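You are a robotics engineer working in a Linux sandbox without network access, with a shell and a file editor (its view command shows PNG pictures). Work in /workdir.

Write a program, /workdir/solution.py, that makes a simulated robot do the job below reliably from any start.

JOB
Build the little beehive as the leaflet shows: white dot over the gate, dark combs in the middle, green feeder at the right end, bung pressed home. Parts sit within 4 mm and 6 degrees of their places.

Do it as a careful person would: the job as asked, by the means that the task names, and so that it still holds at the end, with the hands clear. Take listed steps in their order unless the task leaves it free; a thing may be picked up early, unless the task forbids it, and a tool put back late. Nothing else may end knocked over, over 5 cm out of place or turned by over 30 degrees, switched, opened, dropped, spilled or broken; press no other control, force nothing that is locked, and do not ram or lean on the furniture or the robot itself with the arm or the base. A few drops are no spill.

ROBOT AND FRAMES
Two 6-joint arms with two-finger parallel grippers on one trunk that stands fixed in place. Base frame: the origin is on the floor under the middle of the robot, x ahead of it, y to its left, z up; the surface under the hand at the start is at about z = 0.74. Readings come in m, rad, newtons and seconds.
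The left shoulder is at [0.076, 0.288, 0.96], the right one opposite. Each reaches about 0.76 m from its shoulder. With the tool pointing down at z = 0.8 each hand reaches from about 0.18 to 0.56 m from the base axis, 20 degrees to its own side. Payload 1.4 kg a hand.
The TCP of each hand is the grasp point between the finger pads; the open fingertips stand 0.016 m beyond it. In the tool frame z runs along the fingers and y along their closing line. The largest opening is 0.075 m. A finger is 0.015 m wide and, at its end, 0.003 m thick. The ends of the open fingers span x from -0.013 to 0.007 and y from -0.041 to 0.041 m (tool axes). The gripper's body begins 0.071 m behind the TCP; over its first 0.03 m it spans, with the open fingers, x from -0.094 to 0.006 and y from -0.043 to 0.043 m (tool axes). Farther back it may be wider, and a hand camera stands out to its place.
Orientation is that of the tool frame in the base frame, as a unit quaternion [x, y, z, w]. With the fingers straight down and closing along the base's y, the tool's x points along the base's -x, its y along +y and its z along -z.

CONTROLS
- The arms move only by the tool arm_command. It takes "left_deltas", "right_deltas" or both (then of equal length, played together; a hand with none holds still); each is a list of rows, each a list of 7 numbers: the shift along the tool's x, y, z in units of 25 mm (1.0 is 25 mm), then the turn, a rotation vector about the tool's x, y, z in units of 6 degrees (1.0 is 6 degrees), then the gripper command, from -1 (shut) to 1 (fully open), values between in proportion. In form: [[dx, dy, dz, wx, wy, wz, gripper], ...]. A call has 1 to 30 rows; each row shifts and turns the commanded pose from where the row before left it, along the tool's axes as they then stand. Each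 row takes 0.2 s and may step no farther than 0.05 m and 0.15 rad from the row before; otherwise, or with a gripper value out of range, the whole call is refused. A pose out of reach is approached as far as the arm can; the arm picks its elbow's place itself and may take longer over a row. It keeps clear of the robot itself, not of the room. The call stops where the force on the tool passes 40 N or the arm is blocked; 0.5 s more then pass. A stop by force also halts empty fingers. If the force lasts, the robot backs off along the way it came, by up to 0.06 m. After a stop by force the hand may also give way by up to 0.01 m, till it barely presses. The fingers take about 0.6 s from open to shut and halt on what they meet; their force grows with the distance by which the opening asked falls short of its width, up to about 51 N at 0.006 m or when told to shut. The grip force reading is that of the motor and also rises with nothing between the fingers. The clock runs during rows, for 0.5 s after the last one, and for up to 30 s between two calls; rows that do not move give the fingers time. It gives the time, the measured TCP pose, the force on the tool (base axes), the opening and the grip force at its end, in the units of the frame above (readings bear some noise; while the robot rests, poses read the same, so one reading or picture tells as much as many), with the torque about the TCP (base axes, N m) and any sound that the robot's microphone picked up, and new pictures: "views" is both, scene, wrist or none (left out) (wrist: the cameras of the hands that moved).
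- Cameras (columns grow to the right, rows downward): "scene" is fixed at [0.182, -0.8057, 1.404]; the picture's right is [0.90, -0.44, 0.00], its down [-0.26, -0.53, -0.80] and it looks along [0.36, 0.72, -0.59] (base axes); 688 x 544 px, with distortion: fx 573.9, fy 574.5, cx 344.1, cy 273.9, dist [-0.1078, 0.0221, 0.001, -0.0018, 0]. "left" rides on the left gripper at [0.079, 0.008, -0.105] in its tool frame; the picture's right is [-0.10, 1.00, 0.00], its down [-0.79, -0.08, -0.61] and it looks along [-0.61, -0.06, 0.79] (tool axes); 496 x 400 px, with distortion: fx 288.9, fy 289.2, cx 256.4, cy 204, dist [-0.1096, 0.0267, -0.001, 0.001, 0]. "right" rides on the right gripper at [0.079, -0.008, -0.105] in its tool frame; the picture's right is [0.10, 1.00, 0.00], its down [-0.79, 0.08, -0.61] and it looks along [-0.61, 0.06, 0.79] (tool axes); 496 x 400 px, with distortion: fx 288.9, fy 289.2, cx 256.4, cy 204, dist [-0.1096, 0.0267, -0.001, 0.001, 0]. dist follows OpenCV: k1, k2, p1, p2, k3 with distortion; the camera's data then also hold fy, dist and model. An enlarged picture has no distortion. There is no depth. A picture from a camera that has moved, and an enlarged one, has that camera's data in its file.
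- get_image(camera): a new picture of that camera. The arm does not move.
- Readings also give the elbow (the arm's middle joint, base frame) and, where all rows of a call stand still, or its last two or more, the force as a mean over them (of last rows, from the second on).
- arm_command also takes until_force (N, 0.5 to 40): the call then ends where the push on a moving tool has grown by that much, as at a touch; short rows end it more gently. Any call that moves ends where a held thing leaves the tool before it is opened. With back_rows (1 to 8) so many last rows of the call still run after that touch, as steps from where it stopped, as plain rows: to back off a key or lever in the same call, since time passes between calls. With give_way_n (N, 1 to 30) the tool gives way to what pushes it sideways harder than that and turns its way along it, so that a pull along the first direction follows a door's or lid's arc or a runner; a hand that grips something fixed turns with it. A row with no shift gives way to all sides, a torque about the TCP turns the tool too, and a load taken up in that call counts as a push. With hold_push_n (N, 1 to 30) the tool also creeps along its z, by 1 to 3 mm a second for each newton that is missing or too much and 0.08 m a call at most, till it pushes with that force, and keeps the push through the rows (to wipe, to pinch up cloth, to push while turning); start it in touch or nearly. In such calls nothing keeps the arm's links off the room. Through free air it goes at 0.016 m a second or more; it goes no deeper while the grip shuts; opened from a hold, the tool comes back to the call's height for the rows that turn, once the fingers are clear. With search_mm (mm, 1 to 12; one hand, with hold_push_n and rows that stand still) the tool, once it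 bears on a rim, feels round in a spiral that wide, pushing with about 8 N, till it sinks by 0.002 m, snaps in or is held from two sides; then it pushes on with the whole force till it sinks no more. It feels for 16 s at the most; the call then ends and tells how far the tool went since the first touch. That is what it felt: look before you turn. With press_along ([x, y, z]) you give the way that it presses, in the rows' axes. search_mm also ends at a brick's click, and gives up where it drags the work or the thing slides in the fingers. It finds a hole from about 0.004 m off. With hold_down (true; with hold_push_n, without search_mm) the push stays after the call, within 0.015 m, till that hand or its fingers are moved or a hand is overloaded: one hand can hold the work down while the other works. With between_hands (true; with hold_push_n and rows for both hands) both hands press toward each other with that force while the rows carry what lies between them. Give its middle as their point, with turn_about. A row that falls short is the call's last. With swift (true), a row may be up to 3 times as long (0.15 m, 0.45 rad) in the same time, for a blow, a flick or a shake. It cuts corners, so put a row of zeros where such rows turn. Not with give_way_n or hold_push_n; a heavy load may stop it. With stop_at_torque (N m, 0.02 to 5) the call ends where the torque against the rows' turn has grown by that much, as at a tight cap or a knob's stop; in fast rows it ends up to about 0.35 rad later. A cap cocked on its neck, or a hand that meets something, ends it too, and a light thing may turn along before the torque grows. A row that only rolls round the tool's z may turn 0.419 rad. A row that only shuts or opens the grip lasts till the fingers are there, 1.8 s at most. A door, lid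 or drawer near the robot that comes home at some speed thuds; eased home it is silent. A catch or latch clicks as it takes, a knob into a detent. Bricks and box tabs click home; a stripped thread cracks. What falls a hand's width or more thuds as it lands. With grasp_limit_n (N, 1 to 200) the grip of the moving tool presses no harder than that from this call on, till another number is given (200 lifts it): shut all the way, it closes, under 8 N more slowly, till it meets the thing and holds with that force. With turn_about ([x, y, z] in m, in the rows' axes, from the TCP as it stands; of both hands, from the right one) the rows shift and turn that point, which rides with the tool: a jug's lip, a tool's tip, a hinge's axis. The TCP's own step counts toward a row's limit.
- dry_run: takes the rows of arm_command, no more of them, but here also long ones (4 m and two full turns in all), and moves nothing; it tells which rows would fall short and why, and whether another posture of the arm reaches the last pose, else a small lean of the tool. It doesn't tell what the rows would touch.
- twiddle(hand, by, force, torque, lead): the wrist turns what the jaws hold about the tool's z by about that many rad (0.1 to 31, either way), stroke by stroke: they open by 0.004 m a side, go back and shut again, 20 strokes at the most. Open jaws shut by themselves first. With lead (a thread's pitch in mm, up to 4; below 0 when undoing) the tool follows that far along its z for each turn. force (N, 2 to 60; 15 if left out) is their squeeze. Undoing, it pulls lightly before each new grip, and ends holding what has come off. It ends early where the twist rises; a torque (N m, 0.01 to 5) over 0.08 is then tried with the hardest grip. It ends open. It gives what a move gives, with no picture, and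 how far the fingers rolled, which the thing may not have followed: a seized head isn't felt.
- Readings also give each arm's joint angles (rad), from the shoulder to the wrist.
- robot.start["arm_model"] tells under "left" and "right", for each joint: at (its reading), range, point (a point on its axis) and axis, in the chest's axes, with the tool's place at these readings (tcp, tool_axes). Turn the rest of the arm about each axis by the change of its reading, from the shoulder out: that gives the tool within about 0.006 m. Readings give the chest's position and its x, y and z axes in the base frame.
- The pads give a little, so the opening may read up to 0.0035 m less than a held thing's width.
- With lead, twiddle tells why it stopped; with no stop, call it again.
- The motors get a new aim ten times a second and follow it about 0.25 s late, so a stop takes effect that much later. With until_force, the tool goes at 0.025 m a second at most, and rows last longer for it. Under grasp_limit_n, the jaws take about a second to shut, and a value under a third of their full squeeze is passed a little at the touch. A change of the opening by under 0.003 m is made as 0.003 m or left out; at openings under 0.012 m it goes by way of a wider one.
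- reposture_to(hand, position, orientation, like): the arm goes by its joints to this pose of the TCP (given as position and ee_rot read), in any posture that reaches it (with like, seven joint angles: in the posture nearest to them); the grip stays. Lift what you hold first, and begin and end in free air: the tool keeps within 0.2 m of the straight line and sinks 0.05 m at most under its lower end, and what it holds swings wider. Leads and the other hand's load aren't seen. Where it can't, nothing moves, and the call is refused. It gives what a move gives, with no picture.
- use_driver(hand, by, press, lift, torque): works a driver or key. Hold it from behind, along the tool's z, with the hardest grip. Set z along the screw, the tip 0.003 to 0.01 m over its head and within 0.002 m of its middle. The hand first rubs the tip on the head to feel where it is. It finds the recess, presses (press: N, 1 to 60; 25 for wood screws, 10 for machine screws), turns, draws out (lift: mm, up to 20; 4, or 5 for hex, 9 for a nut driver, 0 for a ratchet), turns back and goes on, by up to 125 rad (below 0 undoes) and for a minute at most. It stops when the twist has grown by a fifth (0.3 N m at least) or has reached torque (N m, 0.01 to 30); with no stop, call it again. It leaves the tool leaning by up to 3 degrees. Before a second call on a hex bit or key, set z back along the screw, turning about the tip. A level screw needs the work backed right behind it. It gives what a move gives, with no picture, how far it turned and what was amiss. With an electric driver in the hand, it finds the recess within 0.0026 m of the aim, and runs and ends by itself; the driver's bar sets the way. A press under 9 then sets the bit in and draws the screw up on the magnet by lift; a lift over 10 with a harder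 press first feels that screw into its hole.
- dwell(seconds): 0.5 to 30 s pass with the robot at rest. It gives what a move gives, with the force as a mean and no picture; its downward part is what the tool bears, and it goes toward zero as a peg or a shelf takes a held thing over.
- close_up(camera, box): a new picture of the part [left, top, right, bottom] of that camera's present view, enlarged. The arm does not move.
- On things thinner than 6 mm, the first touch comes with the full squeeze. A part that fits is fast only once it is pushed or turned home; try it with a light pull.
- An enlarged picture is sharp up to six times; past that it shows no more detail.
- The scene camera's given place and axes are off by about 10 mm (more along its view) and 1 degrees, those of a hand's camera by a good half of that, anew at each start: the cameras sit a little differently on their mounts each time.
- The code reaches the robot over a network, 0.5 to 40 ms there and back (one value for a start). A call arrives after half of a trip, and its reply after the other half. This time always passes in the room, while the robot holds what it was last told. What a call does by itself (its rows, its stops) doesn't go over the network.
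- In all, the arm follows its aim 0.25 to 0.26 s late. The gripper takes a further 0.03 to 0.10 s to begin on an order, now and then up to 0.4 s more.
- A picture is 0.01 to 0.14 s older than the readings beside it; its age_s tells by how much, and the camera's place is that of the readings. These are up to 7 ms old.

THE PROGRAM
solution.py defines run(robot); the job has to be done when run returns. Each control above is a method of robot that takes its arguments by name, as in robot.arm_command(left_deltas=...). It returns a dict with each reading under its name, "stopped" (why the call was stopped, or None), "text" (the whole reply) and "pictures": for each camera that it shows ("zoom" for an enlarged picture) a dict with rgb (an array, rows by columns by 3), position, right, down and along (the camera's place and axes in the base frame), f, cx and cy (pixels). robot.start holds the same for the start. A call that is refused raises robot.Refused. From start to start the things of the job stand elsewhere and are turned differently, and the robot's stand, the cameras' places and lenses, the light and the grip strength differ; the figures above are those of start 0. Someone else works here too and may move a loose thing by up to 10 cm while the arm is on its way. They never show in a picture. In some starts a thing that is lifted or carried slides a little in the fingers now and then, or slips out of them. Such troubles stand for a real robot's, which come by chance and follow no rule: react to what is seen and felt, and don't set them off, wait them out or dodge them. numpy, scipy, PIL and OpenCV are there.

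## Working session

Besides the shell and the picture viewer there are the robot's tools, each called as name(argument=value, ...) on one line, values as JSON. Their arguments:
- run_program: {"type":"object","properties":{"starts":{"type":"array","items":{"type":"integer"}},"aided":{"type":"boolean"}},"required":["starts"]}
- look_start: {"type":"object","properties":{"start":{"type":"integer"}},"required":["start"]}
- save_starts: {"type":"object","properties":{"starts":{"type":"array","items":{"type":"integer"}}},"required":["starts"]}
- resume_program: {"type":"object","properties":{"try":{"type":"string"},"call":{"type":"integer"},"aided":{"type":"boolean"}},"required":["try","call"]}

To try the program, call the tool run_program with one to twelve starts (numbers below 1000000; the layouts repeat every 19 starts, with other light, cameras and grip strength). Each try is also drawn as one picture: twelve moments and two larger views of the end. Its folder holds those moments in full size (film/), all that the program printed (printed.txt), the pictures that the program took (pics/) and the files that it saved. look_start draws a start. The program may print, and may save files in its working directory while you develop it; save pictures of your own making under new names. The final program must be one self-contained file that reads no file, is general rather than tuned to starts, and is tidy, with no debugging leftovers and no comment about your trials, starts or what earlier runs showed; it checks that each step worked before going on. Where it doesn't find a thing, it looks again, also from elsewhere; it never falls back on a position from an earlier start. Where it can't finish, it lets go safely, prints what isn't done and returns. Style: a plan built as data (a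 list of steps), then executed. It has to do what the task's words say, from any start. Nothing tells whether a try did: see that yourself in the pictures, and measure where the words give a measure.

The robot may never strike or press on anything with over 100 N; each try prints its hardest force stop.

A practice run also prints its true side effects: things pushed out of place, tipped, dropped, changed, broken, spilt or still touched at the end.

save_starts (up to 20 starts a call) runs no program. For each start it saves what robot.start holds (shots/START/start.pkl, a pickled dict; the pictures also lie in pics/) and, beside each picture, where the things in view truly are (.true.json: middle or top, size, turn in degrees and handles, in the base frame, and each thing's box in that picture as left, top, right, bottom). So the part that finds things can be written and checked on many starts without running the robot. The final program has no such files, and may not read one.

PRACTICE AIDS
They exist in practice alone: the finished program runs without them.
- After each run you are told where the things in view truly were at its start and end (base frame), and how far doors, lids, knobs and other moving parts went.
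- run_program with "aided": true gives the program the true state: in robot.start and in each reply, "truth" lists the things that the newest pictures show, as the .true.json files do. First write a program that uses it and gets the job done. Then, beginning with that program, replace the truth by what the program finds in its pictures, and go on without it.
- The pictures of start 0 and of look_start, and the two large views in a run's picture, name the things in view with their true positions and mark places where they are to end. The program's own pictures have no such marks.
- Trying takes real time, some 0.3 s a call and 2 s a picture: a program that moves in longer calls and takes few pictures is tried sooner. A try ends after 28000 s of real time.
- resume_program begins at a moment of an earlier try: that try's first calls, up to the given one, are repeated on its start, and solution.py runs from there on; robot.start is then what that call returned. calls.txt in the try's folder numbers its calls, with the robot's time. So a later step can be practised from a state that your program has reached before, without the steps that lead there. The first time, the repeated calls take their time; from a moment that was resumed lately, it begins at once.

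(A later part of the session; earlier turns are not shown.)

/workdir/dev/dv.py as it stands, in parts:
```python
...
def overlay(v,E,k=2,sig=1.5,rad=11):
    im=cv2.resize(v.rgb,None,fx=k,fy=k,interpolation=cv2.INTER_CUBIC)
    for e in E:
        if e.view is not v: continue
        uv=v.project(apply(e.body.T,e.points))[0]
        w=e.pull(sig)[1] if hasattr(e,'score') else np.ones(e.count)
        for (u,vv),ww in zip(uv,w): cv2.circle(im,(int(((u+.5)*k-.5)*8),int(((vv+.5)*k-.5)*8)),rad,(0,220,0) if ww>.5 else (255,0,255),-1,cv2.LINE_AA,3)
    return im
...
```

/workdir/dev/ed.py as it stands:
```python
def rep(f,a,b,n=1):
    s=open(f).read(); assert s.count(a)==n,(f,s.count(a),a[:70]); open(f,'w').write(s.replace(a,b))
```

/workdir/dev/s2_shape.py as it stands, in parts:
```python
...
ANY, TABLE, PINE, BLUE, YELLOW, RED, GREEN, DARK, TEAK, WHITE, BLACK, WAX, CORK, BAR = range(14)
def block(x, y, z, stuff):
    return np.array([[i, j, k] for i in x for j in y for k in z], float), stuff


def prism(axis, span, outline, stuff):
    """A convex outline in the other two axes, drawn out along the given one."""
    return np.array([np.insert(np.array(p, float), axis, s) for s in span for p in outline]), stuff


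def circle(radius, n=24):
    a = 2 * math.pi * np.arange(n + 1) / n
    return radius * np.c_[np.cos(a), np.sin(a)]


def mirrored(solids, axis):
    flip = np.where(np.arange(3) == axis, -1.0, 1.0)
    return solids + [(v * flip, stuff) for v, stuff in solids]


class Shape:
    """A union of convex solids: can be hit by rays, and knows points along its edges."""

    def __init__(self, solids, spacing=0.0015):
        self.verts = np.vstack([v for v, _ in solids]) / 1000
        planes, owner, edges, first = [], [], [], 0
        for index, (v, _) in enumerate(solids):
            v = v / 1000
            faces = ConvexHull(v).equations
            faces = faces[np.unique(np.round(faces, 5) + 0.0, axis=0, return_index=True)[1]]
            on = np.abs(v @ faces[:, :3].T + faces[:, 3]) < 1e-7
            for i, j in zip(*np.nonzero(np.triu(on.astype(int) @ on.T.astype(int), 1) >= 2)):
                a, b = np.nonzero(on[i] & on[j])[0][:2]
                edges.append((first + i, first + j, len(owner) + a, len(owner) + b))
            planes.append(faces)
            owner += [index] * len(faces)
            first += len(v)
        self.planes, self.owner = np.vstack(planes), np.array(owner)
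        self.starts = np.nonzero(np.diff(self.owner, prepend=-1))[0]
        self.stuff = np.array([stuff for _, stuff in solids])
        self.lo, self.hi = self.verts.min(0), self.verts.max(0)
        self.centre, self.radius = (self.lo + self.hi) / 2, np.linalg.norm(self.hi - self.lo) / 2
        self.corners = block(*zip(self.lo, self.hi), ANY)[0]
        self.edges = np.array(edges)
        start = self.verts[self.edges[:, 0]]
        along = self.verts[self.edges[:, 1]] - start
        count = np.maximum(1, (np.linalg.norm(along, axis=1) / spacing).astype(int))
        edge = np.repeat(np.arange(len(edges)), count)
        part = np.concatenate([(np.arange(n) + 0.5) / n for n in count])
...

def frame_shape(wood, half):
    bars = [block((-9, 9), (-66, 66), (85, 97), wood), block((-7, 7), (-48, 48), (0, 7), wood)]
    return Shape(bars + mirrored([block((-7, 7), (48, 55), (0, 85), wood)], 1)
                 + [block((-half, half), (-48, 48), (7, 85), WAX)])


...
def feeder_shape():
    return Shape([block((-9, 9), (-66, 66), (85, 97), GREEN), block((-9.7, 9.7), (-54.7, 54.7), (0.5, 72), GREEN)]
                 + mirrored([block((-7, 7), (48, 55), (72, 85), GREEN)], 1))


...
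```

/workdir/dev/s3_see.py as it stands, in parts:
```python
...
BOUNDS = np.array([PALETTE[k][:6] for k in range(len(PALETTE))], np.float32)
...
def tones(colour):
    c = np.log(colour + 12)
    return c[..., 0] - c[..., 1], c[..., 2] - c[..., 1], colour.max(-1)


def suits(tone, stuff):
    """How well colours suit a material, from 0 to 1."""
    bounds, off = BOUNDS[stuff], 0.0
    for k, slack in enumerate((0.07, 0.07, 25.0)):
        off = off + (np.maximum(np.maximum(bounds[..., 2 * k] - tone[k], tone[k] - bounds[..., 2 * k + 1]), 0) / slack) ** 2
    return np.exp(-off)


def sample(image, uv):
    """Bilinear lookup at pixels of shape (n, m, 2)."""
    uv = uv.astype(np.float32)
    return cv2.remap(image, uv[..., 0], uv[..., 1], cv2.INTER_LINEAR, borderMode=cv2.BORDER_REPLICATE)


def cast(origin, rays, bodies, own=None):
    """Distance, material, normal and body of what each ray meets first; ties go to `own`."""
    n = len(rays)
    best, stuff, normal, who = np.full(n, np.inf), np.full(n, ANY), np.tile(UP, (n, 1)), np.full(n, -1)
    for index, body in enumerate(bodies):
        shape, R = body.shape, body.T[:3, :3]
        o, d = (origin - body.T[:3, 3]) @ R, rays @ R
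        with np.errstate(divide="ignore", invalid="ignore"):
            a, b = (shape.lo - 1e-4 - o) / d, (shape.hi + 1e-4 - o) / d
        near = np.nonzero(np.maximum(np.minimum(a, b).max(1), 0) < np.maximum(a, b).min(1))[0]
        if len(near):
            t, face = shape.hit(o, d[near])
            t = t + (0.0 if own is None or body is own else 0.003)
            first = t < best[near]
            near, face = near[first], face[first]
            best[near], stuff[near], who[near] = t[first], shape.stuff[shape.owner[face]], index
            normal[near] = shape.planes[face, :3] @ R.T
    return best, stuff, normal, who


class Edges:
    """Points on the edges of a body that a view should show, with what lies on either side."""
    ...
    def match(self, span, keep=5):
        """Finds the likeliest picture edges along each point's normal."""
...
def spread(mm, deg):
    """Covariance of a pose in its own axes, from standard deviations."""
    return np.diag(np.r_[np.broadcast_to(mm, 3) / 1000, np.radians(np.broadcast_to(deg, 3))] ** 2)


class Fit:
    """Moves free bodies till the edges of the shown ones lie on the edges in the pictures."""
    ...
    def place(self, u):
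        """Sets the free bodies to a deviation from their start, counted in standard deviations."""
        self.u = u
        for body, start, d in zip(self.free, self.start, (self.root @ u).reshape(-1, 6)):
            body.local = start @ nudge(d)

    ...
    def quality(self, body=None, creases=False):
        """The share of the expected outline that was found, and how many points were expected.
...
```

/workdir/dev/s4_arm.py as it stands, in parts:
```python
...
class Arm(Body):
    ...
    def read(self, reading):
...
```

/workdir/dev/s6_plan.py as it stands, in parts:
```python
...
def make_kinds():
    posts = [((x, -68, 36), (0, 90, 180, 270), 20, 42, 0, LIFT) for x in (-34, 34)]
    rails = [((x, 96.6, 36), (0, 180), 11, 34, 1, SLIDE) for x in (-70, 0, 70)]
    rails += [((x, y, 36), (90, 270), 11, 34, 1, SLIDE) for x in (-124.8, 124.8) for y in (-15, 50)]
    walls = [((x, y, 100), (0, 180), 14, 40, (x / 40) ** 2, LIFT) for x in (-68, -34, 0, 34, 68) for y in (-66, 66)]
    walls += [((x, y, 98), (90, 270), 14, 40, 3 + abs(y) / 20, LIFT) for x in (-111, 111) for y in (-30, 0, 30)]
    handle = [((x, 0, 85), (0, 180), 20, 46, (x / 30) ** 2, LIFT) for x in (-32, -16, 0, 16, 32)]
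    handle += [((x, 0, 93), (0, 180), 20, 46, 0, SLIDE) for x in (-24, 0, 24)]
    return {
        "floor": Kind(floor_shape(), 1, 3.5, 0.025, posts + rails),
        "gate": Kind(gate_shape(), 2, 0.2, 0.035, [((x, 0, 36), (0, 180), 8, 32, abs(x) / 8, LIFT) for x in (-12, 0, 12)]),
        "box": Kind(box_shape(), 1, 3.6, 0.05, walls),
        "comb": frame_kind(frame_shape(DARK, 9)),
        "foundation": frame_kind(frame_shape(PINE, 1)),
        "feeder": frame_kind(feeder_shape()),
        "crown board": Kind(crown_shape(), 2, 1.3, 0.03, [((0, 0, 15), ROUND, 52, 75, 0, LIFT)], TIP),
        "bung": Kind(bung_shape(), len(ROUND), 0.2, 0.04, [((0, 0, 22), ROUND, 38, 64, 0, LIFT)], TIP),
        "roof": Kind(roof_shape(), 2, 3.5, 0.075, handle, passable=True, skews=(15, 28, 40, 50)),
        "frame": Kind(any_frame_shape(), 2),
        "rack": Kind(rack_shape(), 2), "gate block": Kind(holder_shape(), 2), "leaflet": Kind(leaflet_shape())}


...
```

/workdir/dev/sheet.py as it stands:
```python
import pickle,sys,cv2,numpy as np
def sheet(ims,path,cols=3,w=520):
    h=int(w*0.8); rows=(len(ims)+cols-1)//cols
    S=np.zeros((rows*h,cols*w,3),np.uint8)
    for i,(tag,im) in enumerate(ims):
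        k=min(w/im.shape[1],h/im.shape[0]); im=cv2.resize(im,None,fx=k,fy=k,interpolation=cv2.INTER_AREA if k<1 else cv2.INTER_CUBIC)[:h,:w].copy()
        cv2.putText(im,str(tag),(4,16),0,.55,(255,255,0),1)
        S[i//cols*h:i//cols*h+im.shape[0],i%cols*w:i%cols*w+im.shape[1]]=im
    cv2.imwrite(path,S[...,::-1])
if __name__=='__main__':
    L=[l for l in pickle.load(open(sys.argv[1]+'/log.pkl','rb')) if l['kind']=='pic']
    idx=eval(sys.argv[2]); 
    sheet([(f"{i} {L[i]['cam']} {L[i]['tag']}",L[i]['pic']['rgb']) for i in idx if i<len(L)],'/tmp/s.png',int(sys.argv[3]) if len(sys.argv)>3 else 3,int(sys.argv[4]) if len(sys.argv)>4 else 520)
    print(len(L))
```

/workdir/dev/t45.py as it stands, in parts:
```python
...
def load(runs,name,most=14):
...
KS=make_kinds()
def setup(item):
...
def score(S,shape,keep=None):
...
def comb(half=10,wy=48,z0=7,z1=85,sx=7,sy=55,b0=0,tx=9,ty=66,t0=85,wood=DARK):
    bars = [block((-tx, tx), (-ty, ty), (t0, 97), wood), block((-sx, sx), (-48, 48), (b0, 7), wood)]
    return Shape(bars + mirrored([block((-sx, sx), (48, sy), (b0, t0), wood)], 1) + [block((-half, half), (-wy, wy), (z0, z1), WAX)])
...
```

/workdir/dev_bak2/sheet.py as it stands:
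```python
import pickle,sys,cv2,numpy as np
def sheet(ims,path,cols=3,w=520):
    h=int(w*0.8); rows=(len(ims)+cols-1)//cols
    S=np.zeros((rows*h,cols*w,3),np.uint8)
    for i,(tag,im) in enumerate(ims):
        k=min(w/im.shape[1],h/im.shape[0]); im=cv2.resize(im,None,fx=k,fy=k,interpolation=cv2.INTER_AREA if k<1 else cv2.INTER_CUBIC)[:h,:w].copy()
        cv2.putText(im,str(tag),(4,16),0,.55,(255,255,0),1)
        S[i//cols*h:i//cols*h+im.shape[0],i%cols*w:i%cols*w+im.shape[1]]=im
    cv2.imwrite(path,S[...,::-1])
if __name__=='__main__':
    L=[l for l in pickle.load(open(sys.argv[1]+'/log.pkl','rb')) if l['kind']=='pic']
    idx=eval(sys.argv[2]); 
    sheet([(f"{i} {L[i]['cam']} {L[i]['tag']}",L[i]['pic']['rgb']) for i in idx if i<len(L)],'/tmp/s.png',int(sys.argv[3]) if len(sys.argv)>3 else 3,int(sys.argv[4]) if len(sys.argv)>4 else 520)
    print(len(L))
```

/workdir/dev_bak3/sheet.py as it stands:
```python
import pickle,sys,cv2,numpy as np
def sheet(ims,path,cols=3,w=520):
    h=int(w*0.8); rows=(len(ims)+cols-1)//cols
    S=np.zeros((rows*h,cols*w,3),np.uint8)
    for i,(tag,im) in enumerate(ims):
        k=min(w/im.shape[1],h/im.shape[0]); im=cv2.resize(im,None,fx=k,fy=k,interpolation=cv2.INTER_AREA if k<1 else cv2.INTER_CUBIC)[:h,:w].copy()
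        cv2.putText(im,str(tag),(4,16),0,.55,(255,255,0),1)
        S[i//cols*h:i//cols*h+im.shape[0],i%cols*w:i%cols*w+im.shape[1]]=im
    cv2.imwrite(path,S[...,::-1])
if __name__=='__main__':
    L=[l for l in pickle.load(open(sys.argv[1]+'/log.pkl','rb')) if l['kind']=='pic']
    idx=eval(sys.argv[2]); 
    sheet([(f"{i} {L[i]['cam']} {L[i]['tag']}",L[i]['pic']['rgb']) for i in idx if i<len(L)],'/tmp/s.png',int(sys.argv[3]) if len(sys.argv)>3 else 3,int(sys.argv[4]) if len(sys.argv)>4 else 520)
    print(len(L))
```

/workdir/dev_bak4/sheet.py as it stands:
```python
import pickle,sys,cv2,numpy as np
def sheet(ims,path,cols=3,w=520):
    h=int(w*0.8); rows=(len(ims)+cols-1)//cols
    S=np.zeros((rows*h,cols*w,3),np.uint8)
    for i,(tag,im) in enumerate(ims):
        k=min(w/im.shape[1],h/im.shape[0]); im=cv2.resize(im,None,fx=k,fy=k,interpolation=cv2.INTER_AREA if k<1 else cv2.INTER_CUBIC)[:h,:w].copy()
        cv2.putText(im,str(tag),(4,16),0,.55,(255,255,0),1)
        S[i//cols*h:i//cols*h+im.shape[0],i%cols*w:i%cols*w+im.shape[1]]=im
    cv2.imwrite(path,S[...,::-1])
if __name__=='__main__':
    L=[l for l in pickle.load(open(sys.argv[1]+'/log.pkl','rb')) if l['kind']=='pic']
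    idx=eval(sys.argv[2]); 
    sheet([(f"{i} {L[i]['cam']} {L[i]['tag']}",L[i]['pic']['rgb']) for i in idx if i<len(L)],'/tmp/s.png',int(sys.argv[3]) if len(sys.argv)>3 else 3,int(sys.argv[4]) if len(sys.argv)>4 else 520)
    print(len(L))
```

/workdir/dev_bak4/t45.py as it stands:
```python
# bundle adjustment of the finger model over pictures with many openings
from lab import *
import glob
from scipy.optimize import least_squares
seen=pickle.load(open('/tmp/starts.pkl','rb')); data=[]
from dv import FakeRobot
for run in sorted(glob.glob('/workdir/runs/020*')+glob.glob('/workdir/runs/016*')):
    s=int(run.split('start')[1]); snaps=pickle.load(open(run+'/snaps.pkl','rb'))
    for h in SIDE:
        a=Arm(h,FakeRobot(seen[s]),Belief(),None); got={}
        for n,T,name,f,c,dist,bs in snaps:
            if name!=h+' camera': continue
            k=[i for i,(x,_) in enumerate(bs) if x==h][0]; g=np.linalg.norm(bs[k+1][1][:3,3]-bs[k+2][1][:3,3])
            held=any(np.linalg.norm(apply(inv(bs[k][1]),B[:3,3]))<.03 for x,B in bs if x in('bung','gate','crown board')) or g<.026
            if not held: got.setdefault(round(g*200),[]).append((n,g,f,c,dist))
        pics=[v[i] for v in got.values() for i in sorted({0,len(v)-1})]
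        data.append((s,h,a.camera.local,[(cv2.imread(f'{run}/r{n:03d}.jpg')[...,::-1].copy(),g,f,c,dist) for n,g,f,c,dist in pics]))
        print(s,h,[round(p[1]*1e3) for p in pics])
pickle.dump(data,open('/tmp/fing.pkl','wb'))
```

View /tmp/feeder.png

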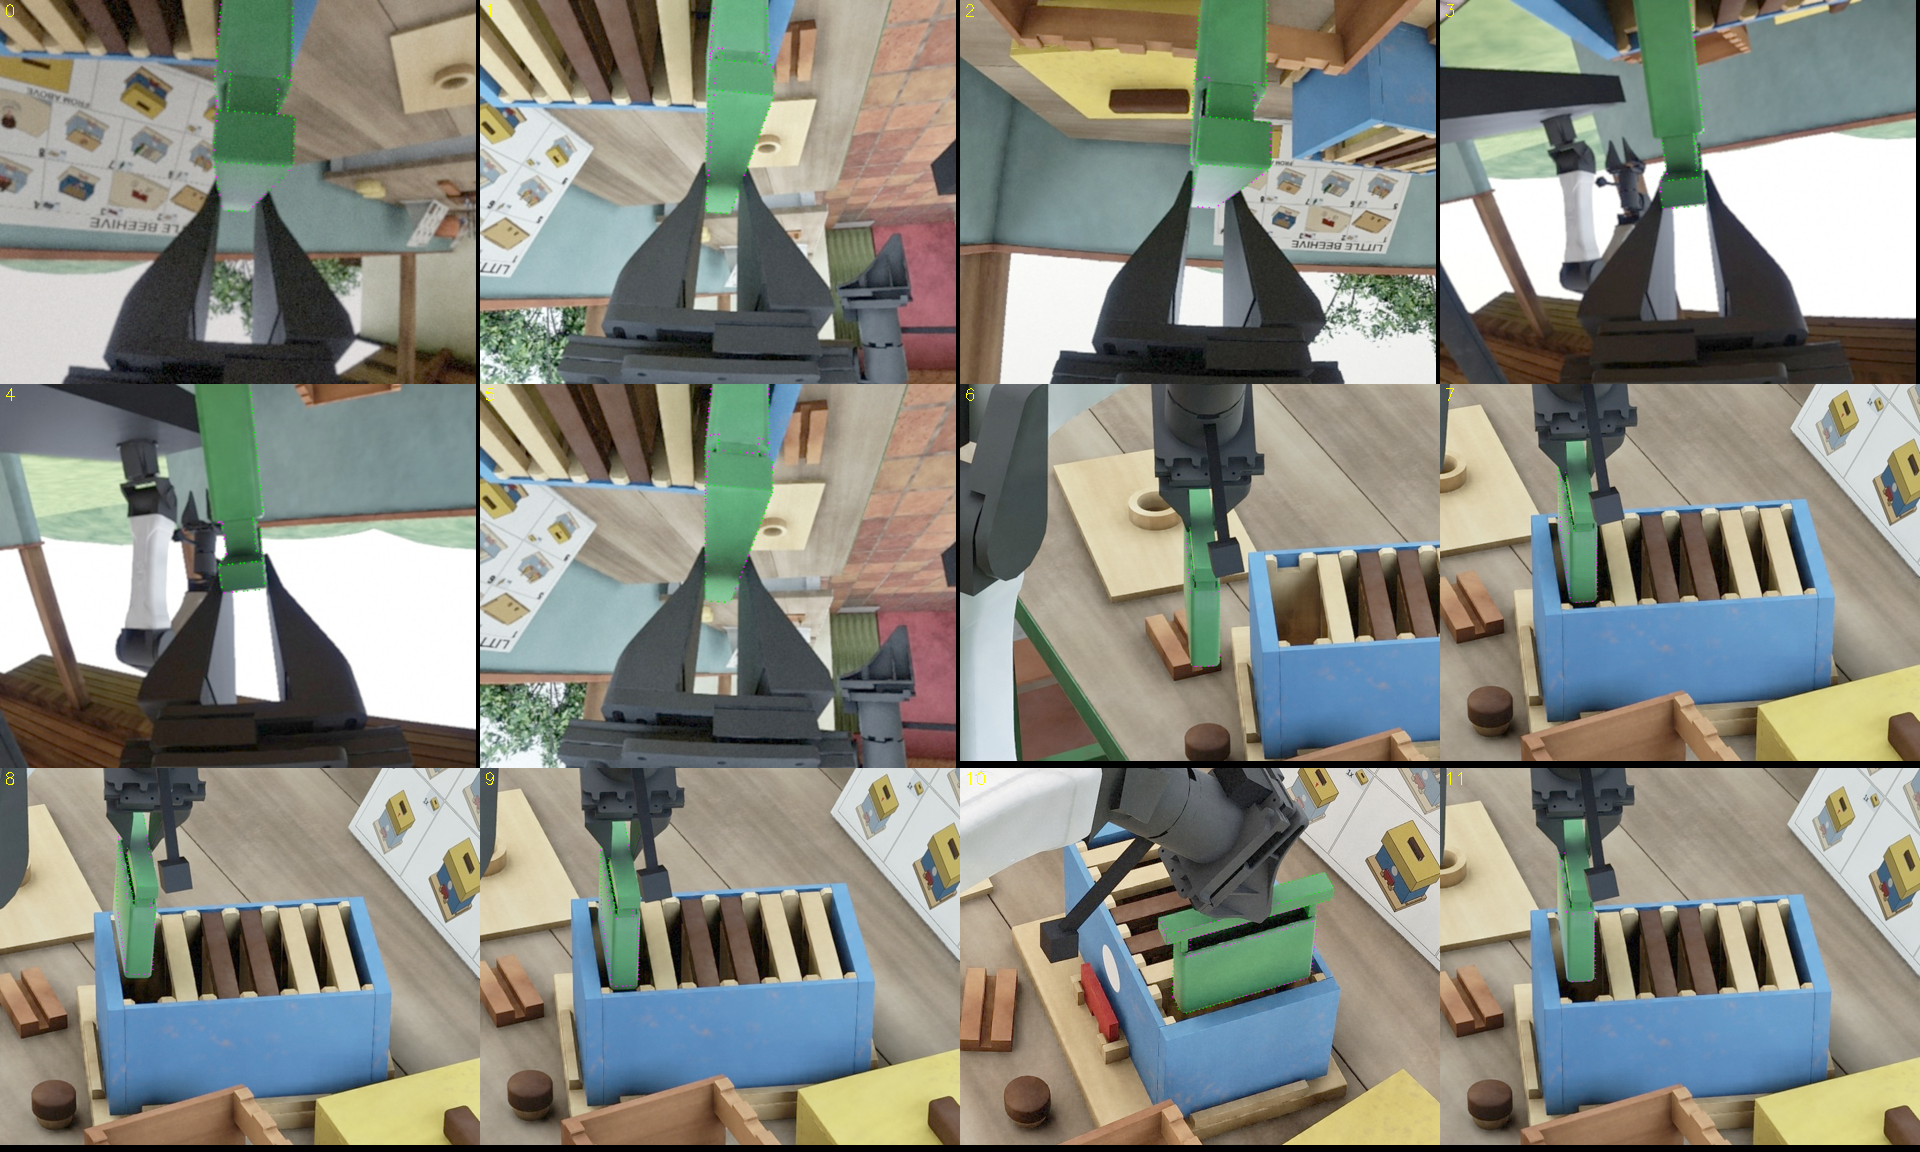

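View /tmp/comb.png

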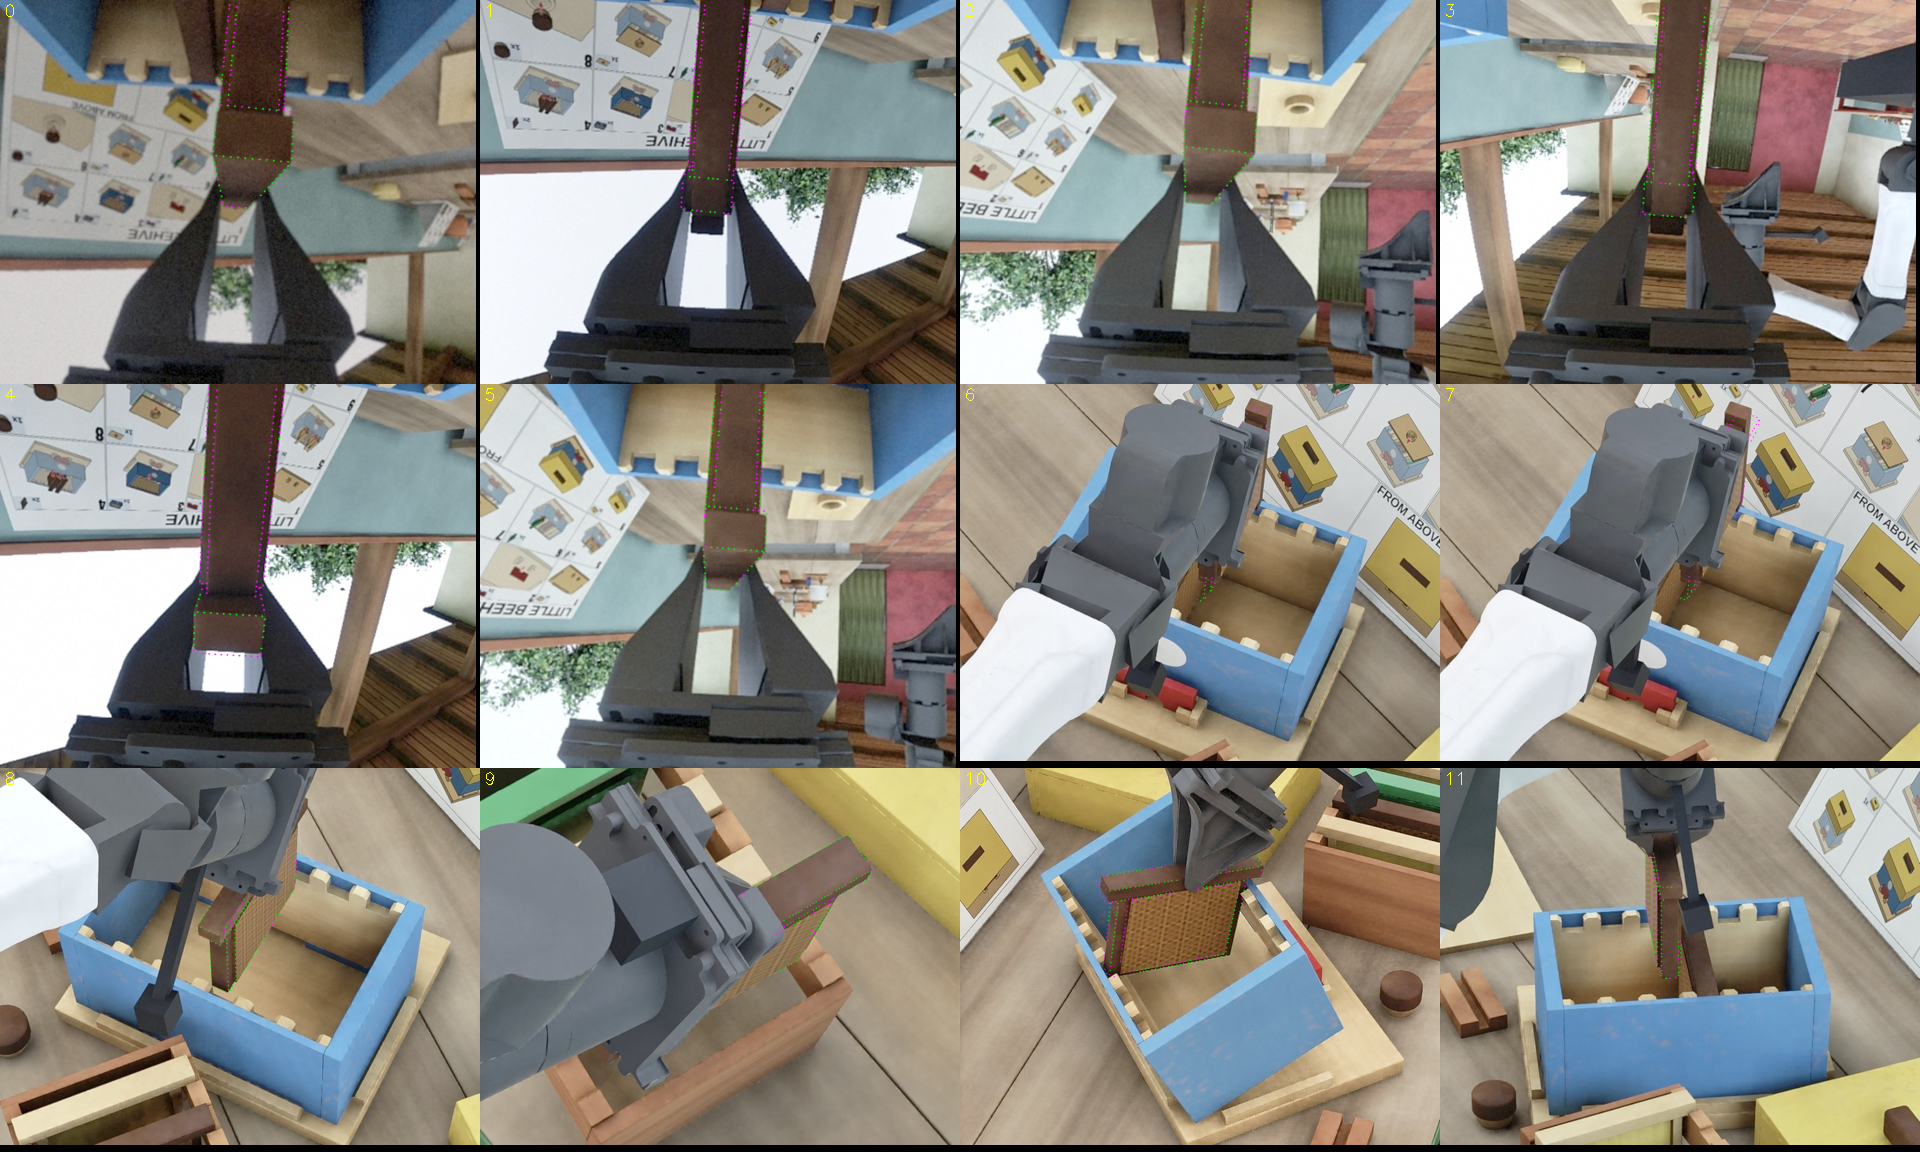

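```bash
cd /workdir/dev; cat > t46.py <<'E'
from t45 import *
items=[i for i in load(['021_start73'],'comb') if i[1] in(106,108)]
for it in items:
    v,bodies,part,T0=setup(it); part.shape=comb(half=10,z0=6,z1=84.5)
    e=Edges(v,part,bodies); e.match(14)
    for k in np.nonzero(e.outward!=0)[0][::5]:
        p=e.place[k,0]; cols=[sample(v.soft,(e.uv[k]+(p+s)*e.normal[k])[None,None])[0,0] for s in(-2.5,2.5)]
        print(it[1],e.uv[k].astype(int),e.stuff[:,k],np.round(e.place[k,:3],1),np.round(e.score[k,:3]*100),*[c.astype(int) for c in cols],*[np.round(np.array(tones(c)[:2])*100) for c in cols])
E
python3 t46.py
```

```text
106 [208 211] [10  7] [5.8 1.9 9.2] [11. 10. 10.] [7 5 9] [16 14 17] [ 8. 19.] [ 7. 10.]
106 [199 246] [10  7] [ 1.7  5.  -3. ] [98. 30.  6.] [ 9  8 10] [39 28 25] [1. 9.] [23. -7.]
106 [202 279] [10  7] [ 3.6 13.  -7.1] [10.  3.  0.] [100 112 133] [31 27 29] [-10.  16.] [11.  7.]
106 [234 281] [0 7] [ 8.8  3.1 -2.9] [25. 12.  0.] [37 30 37] [38 25 25] [15. 16.] [29. -0.]
106 [266 283] [10  7] [ 2.7  9.2 11.7] [15.  2.  2.] [ 89 100 117] [31 21 23] [-10.  14.] [28.  6.]
106 [273 237] [ 7 10] [  2.1  -0.3 -14.1] [11.  8.  7.] [18 12 16] [14 14 16] [22. 15.] [2. 8.]
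106 [270 274] [ 7 10] [ 1.1  6.2 13.3] [40.  4.  3.] [32 17 17] [11 10 11] [39. -2.] [7. 6.]
106 [220  27] [11  7] [-4.9  0.3  7.3] [100.  16.   8.] [134 123  70] [28 16  6] [  8. -49.] [ 37. -41.]
106 [219  61] [11  7] [-5.1  3.9  6.5] [12. 12.  6.] [ 83 109 113] [21 12  8] [-24.   3.] [ 30. -18.]
106 [217  94] [11  7] [-5.4  5.9  3. ] [12.  7.  3.] [ 91 121 126] [24 15 12] [-26.   4.] [ 29. -13.]
106 [216 126] [11  7] [-5.7  4.8 -0.3] [12.  6.  5.] [ 93 124 131] [30 20 16] [-26.   5.] [ 27. -13.]
106 [215 156] [11  7] [-6.1 -0.5  1.9] [12.  5.  1.] [65 88 95] [26 17 15] [-26.   7.] [28. -7.]
106 [214 185] [11  7] [ 3.9 -6.2  0.7] [2. 1. 1.] [33 23 25] [29 17 17] [23.  6.] [34.  2.]
106 [213 217] [7 7] [-3.4 -6.   2.1] [1. 1. 1.] [12 11 14] [7 5 8] [ 2. 10.] [10. 15.]
106 [281  32] [ 7 11] [ 8.3 12.5  4.3] [12. 12.  4.] [25 11  4] [25 12  4] [ 47. -36.] [ 42. -40.]
106 [277  66] [ 7 11] [11.6 -2.7 -5.9] [12.  5.  2.] [31 15  8] [62 81 85] [ 47. -29.] [-23.   4.]
106 [274  99] [ 7 11] [11.1  1.5  4.2] [12.  8.  7.] [27 14  8] [ 88 110 115] [ 40. -27.] [-21.   4.]
106 [272 130] [ 7 11] [10.3  0.9 -4.9] [12.  9.  3.] [23 13  8] [ 91 118 124] [ 34. -19.] [-24.   5.]
106 [269 160] [ 7 11] [  9.8 -10.9  -4.2] [11.  3.  2.] [20 13 11] [ 86 111 118] [22. -8.] [-22.   5.]
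106 [266 194] [ 7 11] [-0.2 -6.   8.8] [5. 4. 1.] [30 18 17] [28 19 23] [34. -4.] [25. 11.]
106 [263 220] [7 7] [ 5.5 12.5  7.8] [1. 1. 1.] [ 7  6 11] [12 12 17] [ 6. 24.] [-1. 17.]
106 [211  32] [ 0 11] [ 4.3 12.7 -3.7] [33.  6.  1.] [65 69 64] [25 15  7] [-4. -6.] [ 31. -35.]
106 [209  63] [ 0 11] [ 3.8 12.7 -4. ] [13. 11.  2.] [ 84 109 114] [22 14  8] [-23.   4.] [ 25. -25.]
106 [208  93] [ 0 11] [ 3.2 11.8 14.2] [12. 10.  8.] [ 90 120 126] [25 16 12] [-26.   4.] [ 30. -13.]
106 [207 122] [ 0 11] [ 2.9 10.9 13.8] [12.  6.  6.] [ 93 124 130] [30 19 15] [-25.   4.] [ 31. -13.]
106 [206 155] [ 0 11] [ 2.1  7.7 10.3] [12.  6.  6.] [ 70  94 101] [26 17 15] [-26.   6.] [27. -5.]
106 [206 181] [ 0 11] [ 2.1 11.8  6.7] [12.  8.  8.] [252 253 254] [28 26 34] [-0.  0.] [ 5. 19.]
106 [264 212] [ 7 11] [ 6.7 -2.1 10. ] [1. 1. 1.] [20 14 15] [29 20 21] [22.  6.] [26.  3.]
106 [290  26] [11  0] [ 3.2  7.2 12.3] [76. 12.  9.] [27 12  5] [47 46 41] [ 46. -38.] [ 2. -9.]
106 [287  57] [11  0] [ 2.8  7.1 12.2] [12. 12. 11.] [33 16  9] [64 80 86] [ 46. -28.] [-19.   6.]
106 [284  87] [11  0] [ 2.3  6.7 11. ] [12. 12.  8.] [24 13  9] [ 79  99 103] [ 37. -17.] [-20.   3.]
106 [282 116] [11  0] [ 2.   6.5 10.1] [12. 12.  8.] [26 15  9] [ 92 119 126] [ 34. -25.] [-22.   5.]
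106 [278 150] [11  0] [ 1.5  6.  -5.5] [12. 12.  5.] [25 15 12] [ 94 121 127] [ 32. -11.] [-22.   4.]
106 [276 176] [11  0] [ 1.2  5.7 -5.2] [12.  8.  7.] [25 15 20] [194 183 184] [31. 17.] [6. 0.]
106 [272 210] [11 10] [-6.   5.6 -8.2] [0. 0. 0.] [19 13 15] [17 12 17] [21.  8.] [17. 17.]
108 [209 211] [10  7] [5.2 2.  9. ] [13.  8.  4.] [13 11 12] [22 18 19] [9. 7.] [14.  3.]
108 [200 246] [10  7] [ 0.9  4.3 14.1] [99. 11.  5.] [12 12 13] [56 39 33] [-0.  5.] [ 29. -11.]
108 [203 279] [10  7] [  3.4 -13.   -8.9] [12.  2.  1.] [ 81  89 107] [42 34 36] [-8. 16.] [16.  5.]
108 [235 281] [0 7] [ 9.7  3.  -2.8] [30. 12.  0.] [42 33 38] [40 26 26] [19. 11.] [30. -2.]
108 [267 282] [10  7] [ 2.6 13.9 12. ] [30.  3.  2.] [ 94 105 122] [27 18 19] [-10.  14.] [26.  3.]
108 [274 237] [ 7 10] [ -0.6 -10.7  -2.6] [24.  7.  3.] [16  9  9] [13 12 16] [28.  1.] [ 6. 17.]
108 [271 274] [ 7 10] [  0.3   4.2 -11.3] [74.  4.  3.] [32 19 17] [10  9 10] [36. -5.] [7. 5.]
108 [221  26] [11  7] [ 6.3 -5.1  3.6] [16. 12. 10.] [36 22 13] [33 18 12] [ 34. -30.] [ 40. -20.]
108 [219  61] [11  7] [ 6.1 13.8  3. ] [9. 3. 2.] [40 25 18] [32 17 11] [ 32. -22.] [ 42. -21.]
108 [217  94] [11  7] [-5.9  5.2  2.8] [12.  9.  9.] [159 152 132] [32 21 11] [  4. -13.] [ 27. -35.]
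108 [216 126] [11  7] [-6.1  2.8 12.4] [12.  9.  3.] [154 162 171] [43 31 22] [-4.  6.] [ 25. -24.]
108 [215 156] [11  7] [-7.   4.1 -2.1] [9. 8. 7.] [38 50 55] [36 29 23] [-22.   8.] [ 17. -14.]
108 [214 185] [11  7] [ 3.3 -2.5 -6.9] [9. 4. 1.] [42 32 31] [32 21 19] [20. -2.] [29. -5.]
108 [213 217] [7 7] [ -4.   -6.9 -12.1] [1. 1. 1.] [15 14 19] [12  9 12] [ 3. 15.] [14. 15.]
108 [280  39] [ 7 11] [11.8  3.6 -5.1] [12.  4.  2.] [18 11  8] [178 185 189] [ 25. -15.] [-4.  2.]
108 [277  72] [ 7 11] [ 11.   -8.2 -10.9] [12.  3.  3.] [17 10  6] [153 164 171] [ 25. -20.] [-7.  4.]
108 [274 105] [ 7 11] [10.3 -2.2  2.5] [55.  3.  1.] [24 11  2] [137 113  74] [ 42. -47.] [ 17. -37.]
108 [272 136] [ 7 11] [9.8 2.9 1.3] [3. 1. 1.] [19 15 12] [187 193 197] [ 13. -11.] [-3.  2.]
108 [269 166] [ 7 11] [  9.    1.3 -12. ] [8. 2. 1.] [17 11 11] [187 172 169] [20. -4.] [ 8. -2.]
108 [266 199] [ 7 11] [-1.1 -8.5 -4.7] [5. 2. 2.] [26 15 14] [26 17 17] [34. -2.] [24. -1.]
108 [212   6] [ 9 11] [ 4.3 -0.5 13.3] [12.  0.  0.] [164 173 175] [27 17 12] [-5.  1.] [ 30. -17.]
108 [211  38] [ 9 11] [ 3.9 -3.  -0.1] [12. 11.  2.] [176 183 187] [31 21 15] [-3.  2.] [ 27. -19.]
108 [210  69] [ 9 11] [ 3.7 -1.3  0.9] [18. 12. 11.] [102 117 116] [32 22 13] [-12.  -1.] [ 26. -29.]
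108 [208  99] [ 9 11] [-12.3   2.9  13.9] [11.  7.  1.] [175 183 189] [146 145 131] [-4.  3.] [  1. -10.]
108 [207 133] [ 9 11] [ 2.1 -2.6 -8. ] [12.  6.  6.] [177 182 189] [39 30 22] [-3.  3.] [ 20. -21.]
108 [207 161] [ 0 11] [ 1.5 12.1  9. ] [12. 11. 10.] [76 51 45] [45 31 23] [ 33. -10.] [ 27. -21.]
108 [206 191] [ 0 11] [ 1.  10.9  5.6] [12. 10.  6.] [252 253 254] [36 32 38] [-1.  0.] [10. 13.]
108 [265 212] [ 7 11] [ 5.3 12.2  9.6] [2. 1. 1.] [20 14 15] [27 20 17] [18.  2.] [21. -7.]
108 [290  32] [11  9] [ 2.6  8.8 -5.3] [12.  0.  0.] [16 10  5] [159 164 167] [ 25. -21.] [-3.  2.]
108 [287  63] [11  9] [ 2.1 12.7 -5.5] [12.  0.  0.] [22 13  8] [181 188 190] [ 32. -22.] [-3.  1.]
108 [284  93] [11  9] [ 2.  -2.2 -5.5] [12.  1.  0.] [23 12  2] [138 114  79] [ 40. -52.] [ 18. -32.]
108 [282 122] [11  9] [ 1.3 11.3 -7.7] [12.  1.  0.] [17 10  8] [189 195 200] [ 25. -11.] [-3.  2.]
108 [279 149] [11  9] [  1.1   7.4 -10.9] [12.  0.  0.] [20 14 11] [135 149 152] [ 20. -10.] [-9.  2.]
108 [276 181] [11  0] [ 0.3 13.2 10.9] [12. 12. 12.] [19 13 19] [212 224 222] [20. 20.] [-5. -1.]
108 [273 210] [11 10] [-6.7 -9.  -2.3] [3. 1. 1.] [20 14 14] [16 12 14] [21.  0.] [17.  7.]
```

```bash
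cd /workdir; rm -rf dev_bak5; cp -r dev dev_bak5; cd dev; cat > t47.py <<'E'
# fit quality of each sort of part over saved snaps (pose refitted per view); usage: t47.py names
from t45 import *
import collections
def allsnaps(runs):
    for run in runs:
        for d in glob.glob('/workdir/runs/'+run+'*'):
            seen=set()
            for n,camT,cname,f,c,dist,ps in pickle.load(open(d+'/snaps.pkl','rb')):
                key=(cname,tuple(np.round(camT[:3,3],2)),round(f[0]),round(c[0]))
                if key in seen or n<30 or (d.endswith('73') and n>109): continue
                seen.add(key); yield d,n,camT,cname,f,c,dist,ps
items=list(allsnaps(['021'])); items=items[::3]
res=collections.defaultdict(list)
for it in items:
    v,bodies,_,_=setup(it+(0,))
    for b in bodies:
        if b.name in KS and b.name!='leaflet' and (len(sys.argv)<2 or b.name in sys.argv[1:]):
            T0=b.local.copy()
            F=Fit([v],[b],bodies,[b],spread(1,0.5)).run(6); q,n,l=F.quality(); qc=F.quality(creases=True)[0]; b.local=T0
            if n>=14:
                state='held' if b.name in('comb','feeder','foundation') and T0[2,3]>.79 else 'rest'
                res[b.name,state,'scene' if it[3]=='scene' else 'hand'].append((q,n,qc))
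for k in sorted(res):
    r=np.array(res[k]); print(f'{k[0]:12s} {k[1]} {k[2]:5s} n={len(r):3d} share {r[:,0].mean():.2f} p10 {np.percentile(r[:,0],10):.2f} bad {((r[:,0]<.36)&(r[:,2]<.55)).mean():.2f} pts {r[:,1].mean():.0f}')
E
cp t47.py t45.py ../dev_bak5/
python3 - <<'E'
from ed import rep
rep('s2_shape.py','''    """A union of convex solids: can be hit by rays, and knows points along its edges."""''','''    """A union of convex solids: can be hit by rays, and knows points along its edges.

    A solid is its corners with one material, or with one for the faces across each axis.
    """''')
rep('s2_shape.py','''        self.stuff = np.array([stuff for _, stuff in solids])
''','''        self.stuff = np.array([np.broadcast_to(stuff, 3) for _, stuff in solids])[self.owner, np.abs(self.planes[:, :3]).argmax(1)]
''')
rep('s3_see.py','shape.stuff[shape.owner[face]]','shape.stuff[face]')
rep('s2_shape.py','''def frame_shape(wood, half):
    bars = [block((-9, 9), (-66, 66), (85, 97), wood), block((-7, 7), (-48, 48), (0, 7), wood)]
    return Shape(bars + mirrored([block((-7, 7), (48, 55), (0, 85), wood)], 1)
                 + [block((-half, half), (-48, 48), (7, 85), WAX)])
''','''def frame_shape(wood, half):
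    bars = [block((-9, 9), (-66, 66), (85, 97), wood), block((-7, 7), (-48, 48), (0, 6), wood)]
    return Shape(bars + mirrored([block((-7, 7), (48, 55), (0, 85), wood)], 1)
                 + [block((-half, half), (-48, 48), (6, 85), (WAX, wood, wood))])
''')
rep('s2_shape.py','''    return Shape([block((-9, 9), (-66, 66), (85, 97), GREEN), block((-9.7, 9.7), (-54.7, 54.7), (0.5, 72), GREEN)]
                 + mirrored([block((-7, 7), (48, 55), (72, 85), GREEN)], 1))
''','''    trough = prism(2, (1.5, 70.5), circle(3.5, 16)[:5] + (7.5, 51.5), GREEN)[0]
    trough = np.vstack([trough * (i, j, 1) for i in (-1, 1) for j in (-1, 1)])
    return Shape([block((-9, 9), (-66, 66), (85, 97), GREEN), (trough, GREEN)]
                 + mirrored([block((-6.8, 6.8), (48, 55), (70.5, 85), GREEN)], 1))
''')
rep('s6_plan.py','frame_shape(DARK, 9)','frame_shape(DARK, 9.9)')
rep('s3_see.py','''    bounds, off = BOUNDS[stuff], 0.0
    for k, slack in enumerate((0.07, 0.07, 25.0)):''','''    bounds, off, hue = BOUNDS[stuff], 0.0, np.maximum(0.07, 7 / (tone[2] + 12))
    for k, slack in enumerate((hue, hue, 25.0)):''')
E
export OMP_NUM_THREADS=1 OPENBLAS_NUM_THREADS=1; (cd ../dev_bak5; python3 t47.py > /tmp/a.txt 2>&1 &) ; timeout 560 python3 t47.py > /tmp/b.txt 2>&1; sleep 10; paste -d'|' /tmp/a.txt <(cut -c24- /tmp/b.txt)
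```

```text
box          rest hand  n= 58 share 0.75 p10 0.53 bad 0.00 pts 98| n= 58 share 0.77 p10 0.55 bad 0.00 pts 98
box          rest scene n= 43 share 0.86 p10 0.70 bad 0.00 pts 157| n= 43 share 0.88 p10 0.75 bad 0.00 pts 157
bung         rest hand  n=  9 share 0.77 p10 0.64 bad 0.00 pts 33| n=  9 share 0.79 p10 0.64 bad 0.00 pts 33
bung         rest scene n= 26 share 0.75 p10 0.51 bad 0.00 pts 27| n= 26 share 0.76 p10 0.51 bad 0.00 pts 27
comb         held hand  n=  8 share 0.53 p10 0.32 bad 0.25 pts 60| n=  8 share 0.79 p10 0.56 bad 0.00 pts 61
comb         held scene n=  7 share 0.76 p10 0.58 bad 0.00 pts 125| n=  7 share 0.83 p10 0.73 bad 0.00 pts 104
comb         rest hand  n= 44 share 0.46 p10 0.20 bad 0.25 pts 29| n= 43 share 0.51 p10 0.29 bad 0.07 pts 26
comb         rest scene n= 39 share 0.48 p10 0.28 bad 0.18 pts 47| n= 38 share 0.50 p10 0.33 bad 0.05 pts 43
crown board  rest hand  n= 28 share 0.90 p10 0.77 bad 0.00 pts 48| n= 28 share 0.91 p10 0.79 bad 0.00 pts 47
crown board  rest scene n= 26 share 0.95 p10 0.86 bad 0.00 pts 72| n= 26 share 0.96 p10 0.87 bad 0.00 pts 72
feeder       held hand  n= 10 share 0.65 p10 0.48 bad 0.00 pts 68| n= 10 share 0.75 p10 0.56 bad 0.00 pts 62
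feeder       held scene n=  5 share 0.57 p10 0.37 bad 0.20 pts 74| n=  5 share 0.59 p10 0.29 bad 0.20 pts 69
feeder       rest hand  n= 12 share 0.71 p10 0.47 bad 0.00 pts 33| n= 12 share 0.82 p10 0.67 bad 0.00 pts 33
feeder       rest scene n= 17 share 0.64 p10 0.44 bad 0.00 pts 50| n= 16 share 0.76 p10 0.50 bad 0.00 pts 52
floor        rest hand  n= 15 share 0.89 p10 0.83 bad 0.00 pts 44| n= 15 share 0.93 p10 0.85 bad 0.00 pts 44
floor        rest scene n= 49 share 0.82 p10 0.62 bad 0.00 pts 83| n= 49 share 0.87 p10 0.72 bad 0.00 pts 83
foundation   held hand  n= 13 share 0.73 p10 0.54 bad 0.00 pts 49| n= 13 share 0.86 p10 0.73 bad 0.00 pts 50
foundation   held scene n=  9 share 0.80 p10 0.66 bad 0.00 pts 116| n=  9 share 0.82 p10 0.72 bad 0.00 pts 117
foundation   rest hand  n= 36 share 0.81 p10 0.64 bad 0.06 pts 31| n= 36 share 0.86 p10 0.69 bad 0.03 pts 31
foundation   rest scene n= 50 share 0.82 p10 0.65 bad 0.00 pts 54| n= 50 share 0.91 p10 0.75 bad 0.00 pts 55
gate         rest hand  n=  7 share 0.77 p10 0.65 bad 0.00 pts 25| n=  7 share 0.80 p10 0.72 bad 0.00 pts 25
gate         rest scene n= 18 share 0.69 p10 0.51 bad 0.00 pts 35| n= 18 share 0.74 p10 0.61 bad 0.00 pts 35
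gate block   rest hand  n=  7 share 0.95 p10 0.91 bad 0.00 pts 29| n=  7 share 0.95 p10 0.90 bad 0.00 pts 29
gate block   rest scene n= 29 share 0.90 p10 0.75 bad 0.00 pts 39| n= 29 share 0.91 p10 0.74 bad 0.00 pts 39
rack         rest hand  n= 19 share 0.84 p10 0.73 bad 0.00 pts 75| n= 19 share 0.87 p10 0.76 bad 0.00 pts 75
rack         rest scene n= 51 share 0.89 p10 0.76 bad 0.00 pts 103| n= 51 share 0.89 p10 0.78 bad 0.00 pts 103
roof         rest hand  n= 33 share 0.90 p10 0.80 bad 0.00 pts 56| n= 33 share 0.92 p10 0.83 bad 0.00 pts 56
roof         rest scene n= 40 share 0.93 p10 0.83 bad 0.00 pts 74| n= 40 share 0.94 p10 0.86 bad 0.00 pts 74
```

```bash
cd /workdir/dev; cat > t48.py <<'E'
from t45 import *
src=open('t47.py').read().split('items=list')[0]; exec(src)
items=list(allsnaps(['021']))[::2]
out=[]
for it in items:
    v,bodies,_,_=setup(it+(0,))
    for b in bodies:
        if b.name in sys.argv[1:]:
            T0=b.local.copy()
            F=Fit([v],[b],bodies,[b],spread(1,0.5)).run(6); q,n,l=F.quality(); qc=F.quality(creases=True)[0]
            if n>=20 and q<.4:
                im=overlay(v,F.edges); uv=F.edges[0].uv; c=uv.mean(0); h=max(np.ptp(uv,axis=0).max()/2+15,60)
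                M=np.array([[200/h,0,200-c[0]*200/h],[0,200/h,200-c[1]*200/h]]); out.append((f'{it[0][-2:]} {it[1]} {q:.2f} {n}',(255*(cv2.warpAffine(im,M,(400,400),flags=cv2.INTER_CUBIC)/255.)**.6).astype('uint8')))
            b.local=T0
print(len(out))
from sheet import sheet
sheet(out[::max(1,len(out)//12)][:12],'/tmp/s.png',4,400)
E
export OMP_NUM_THREADS=1 OPENBLAS_NUM_THREADS=1; python3 t48.py comb feeder
```

```text
42
```

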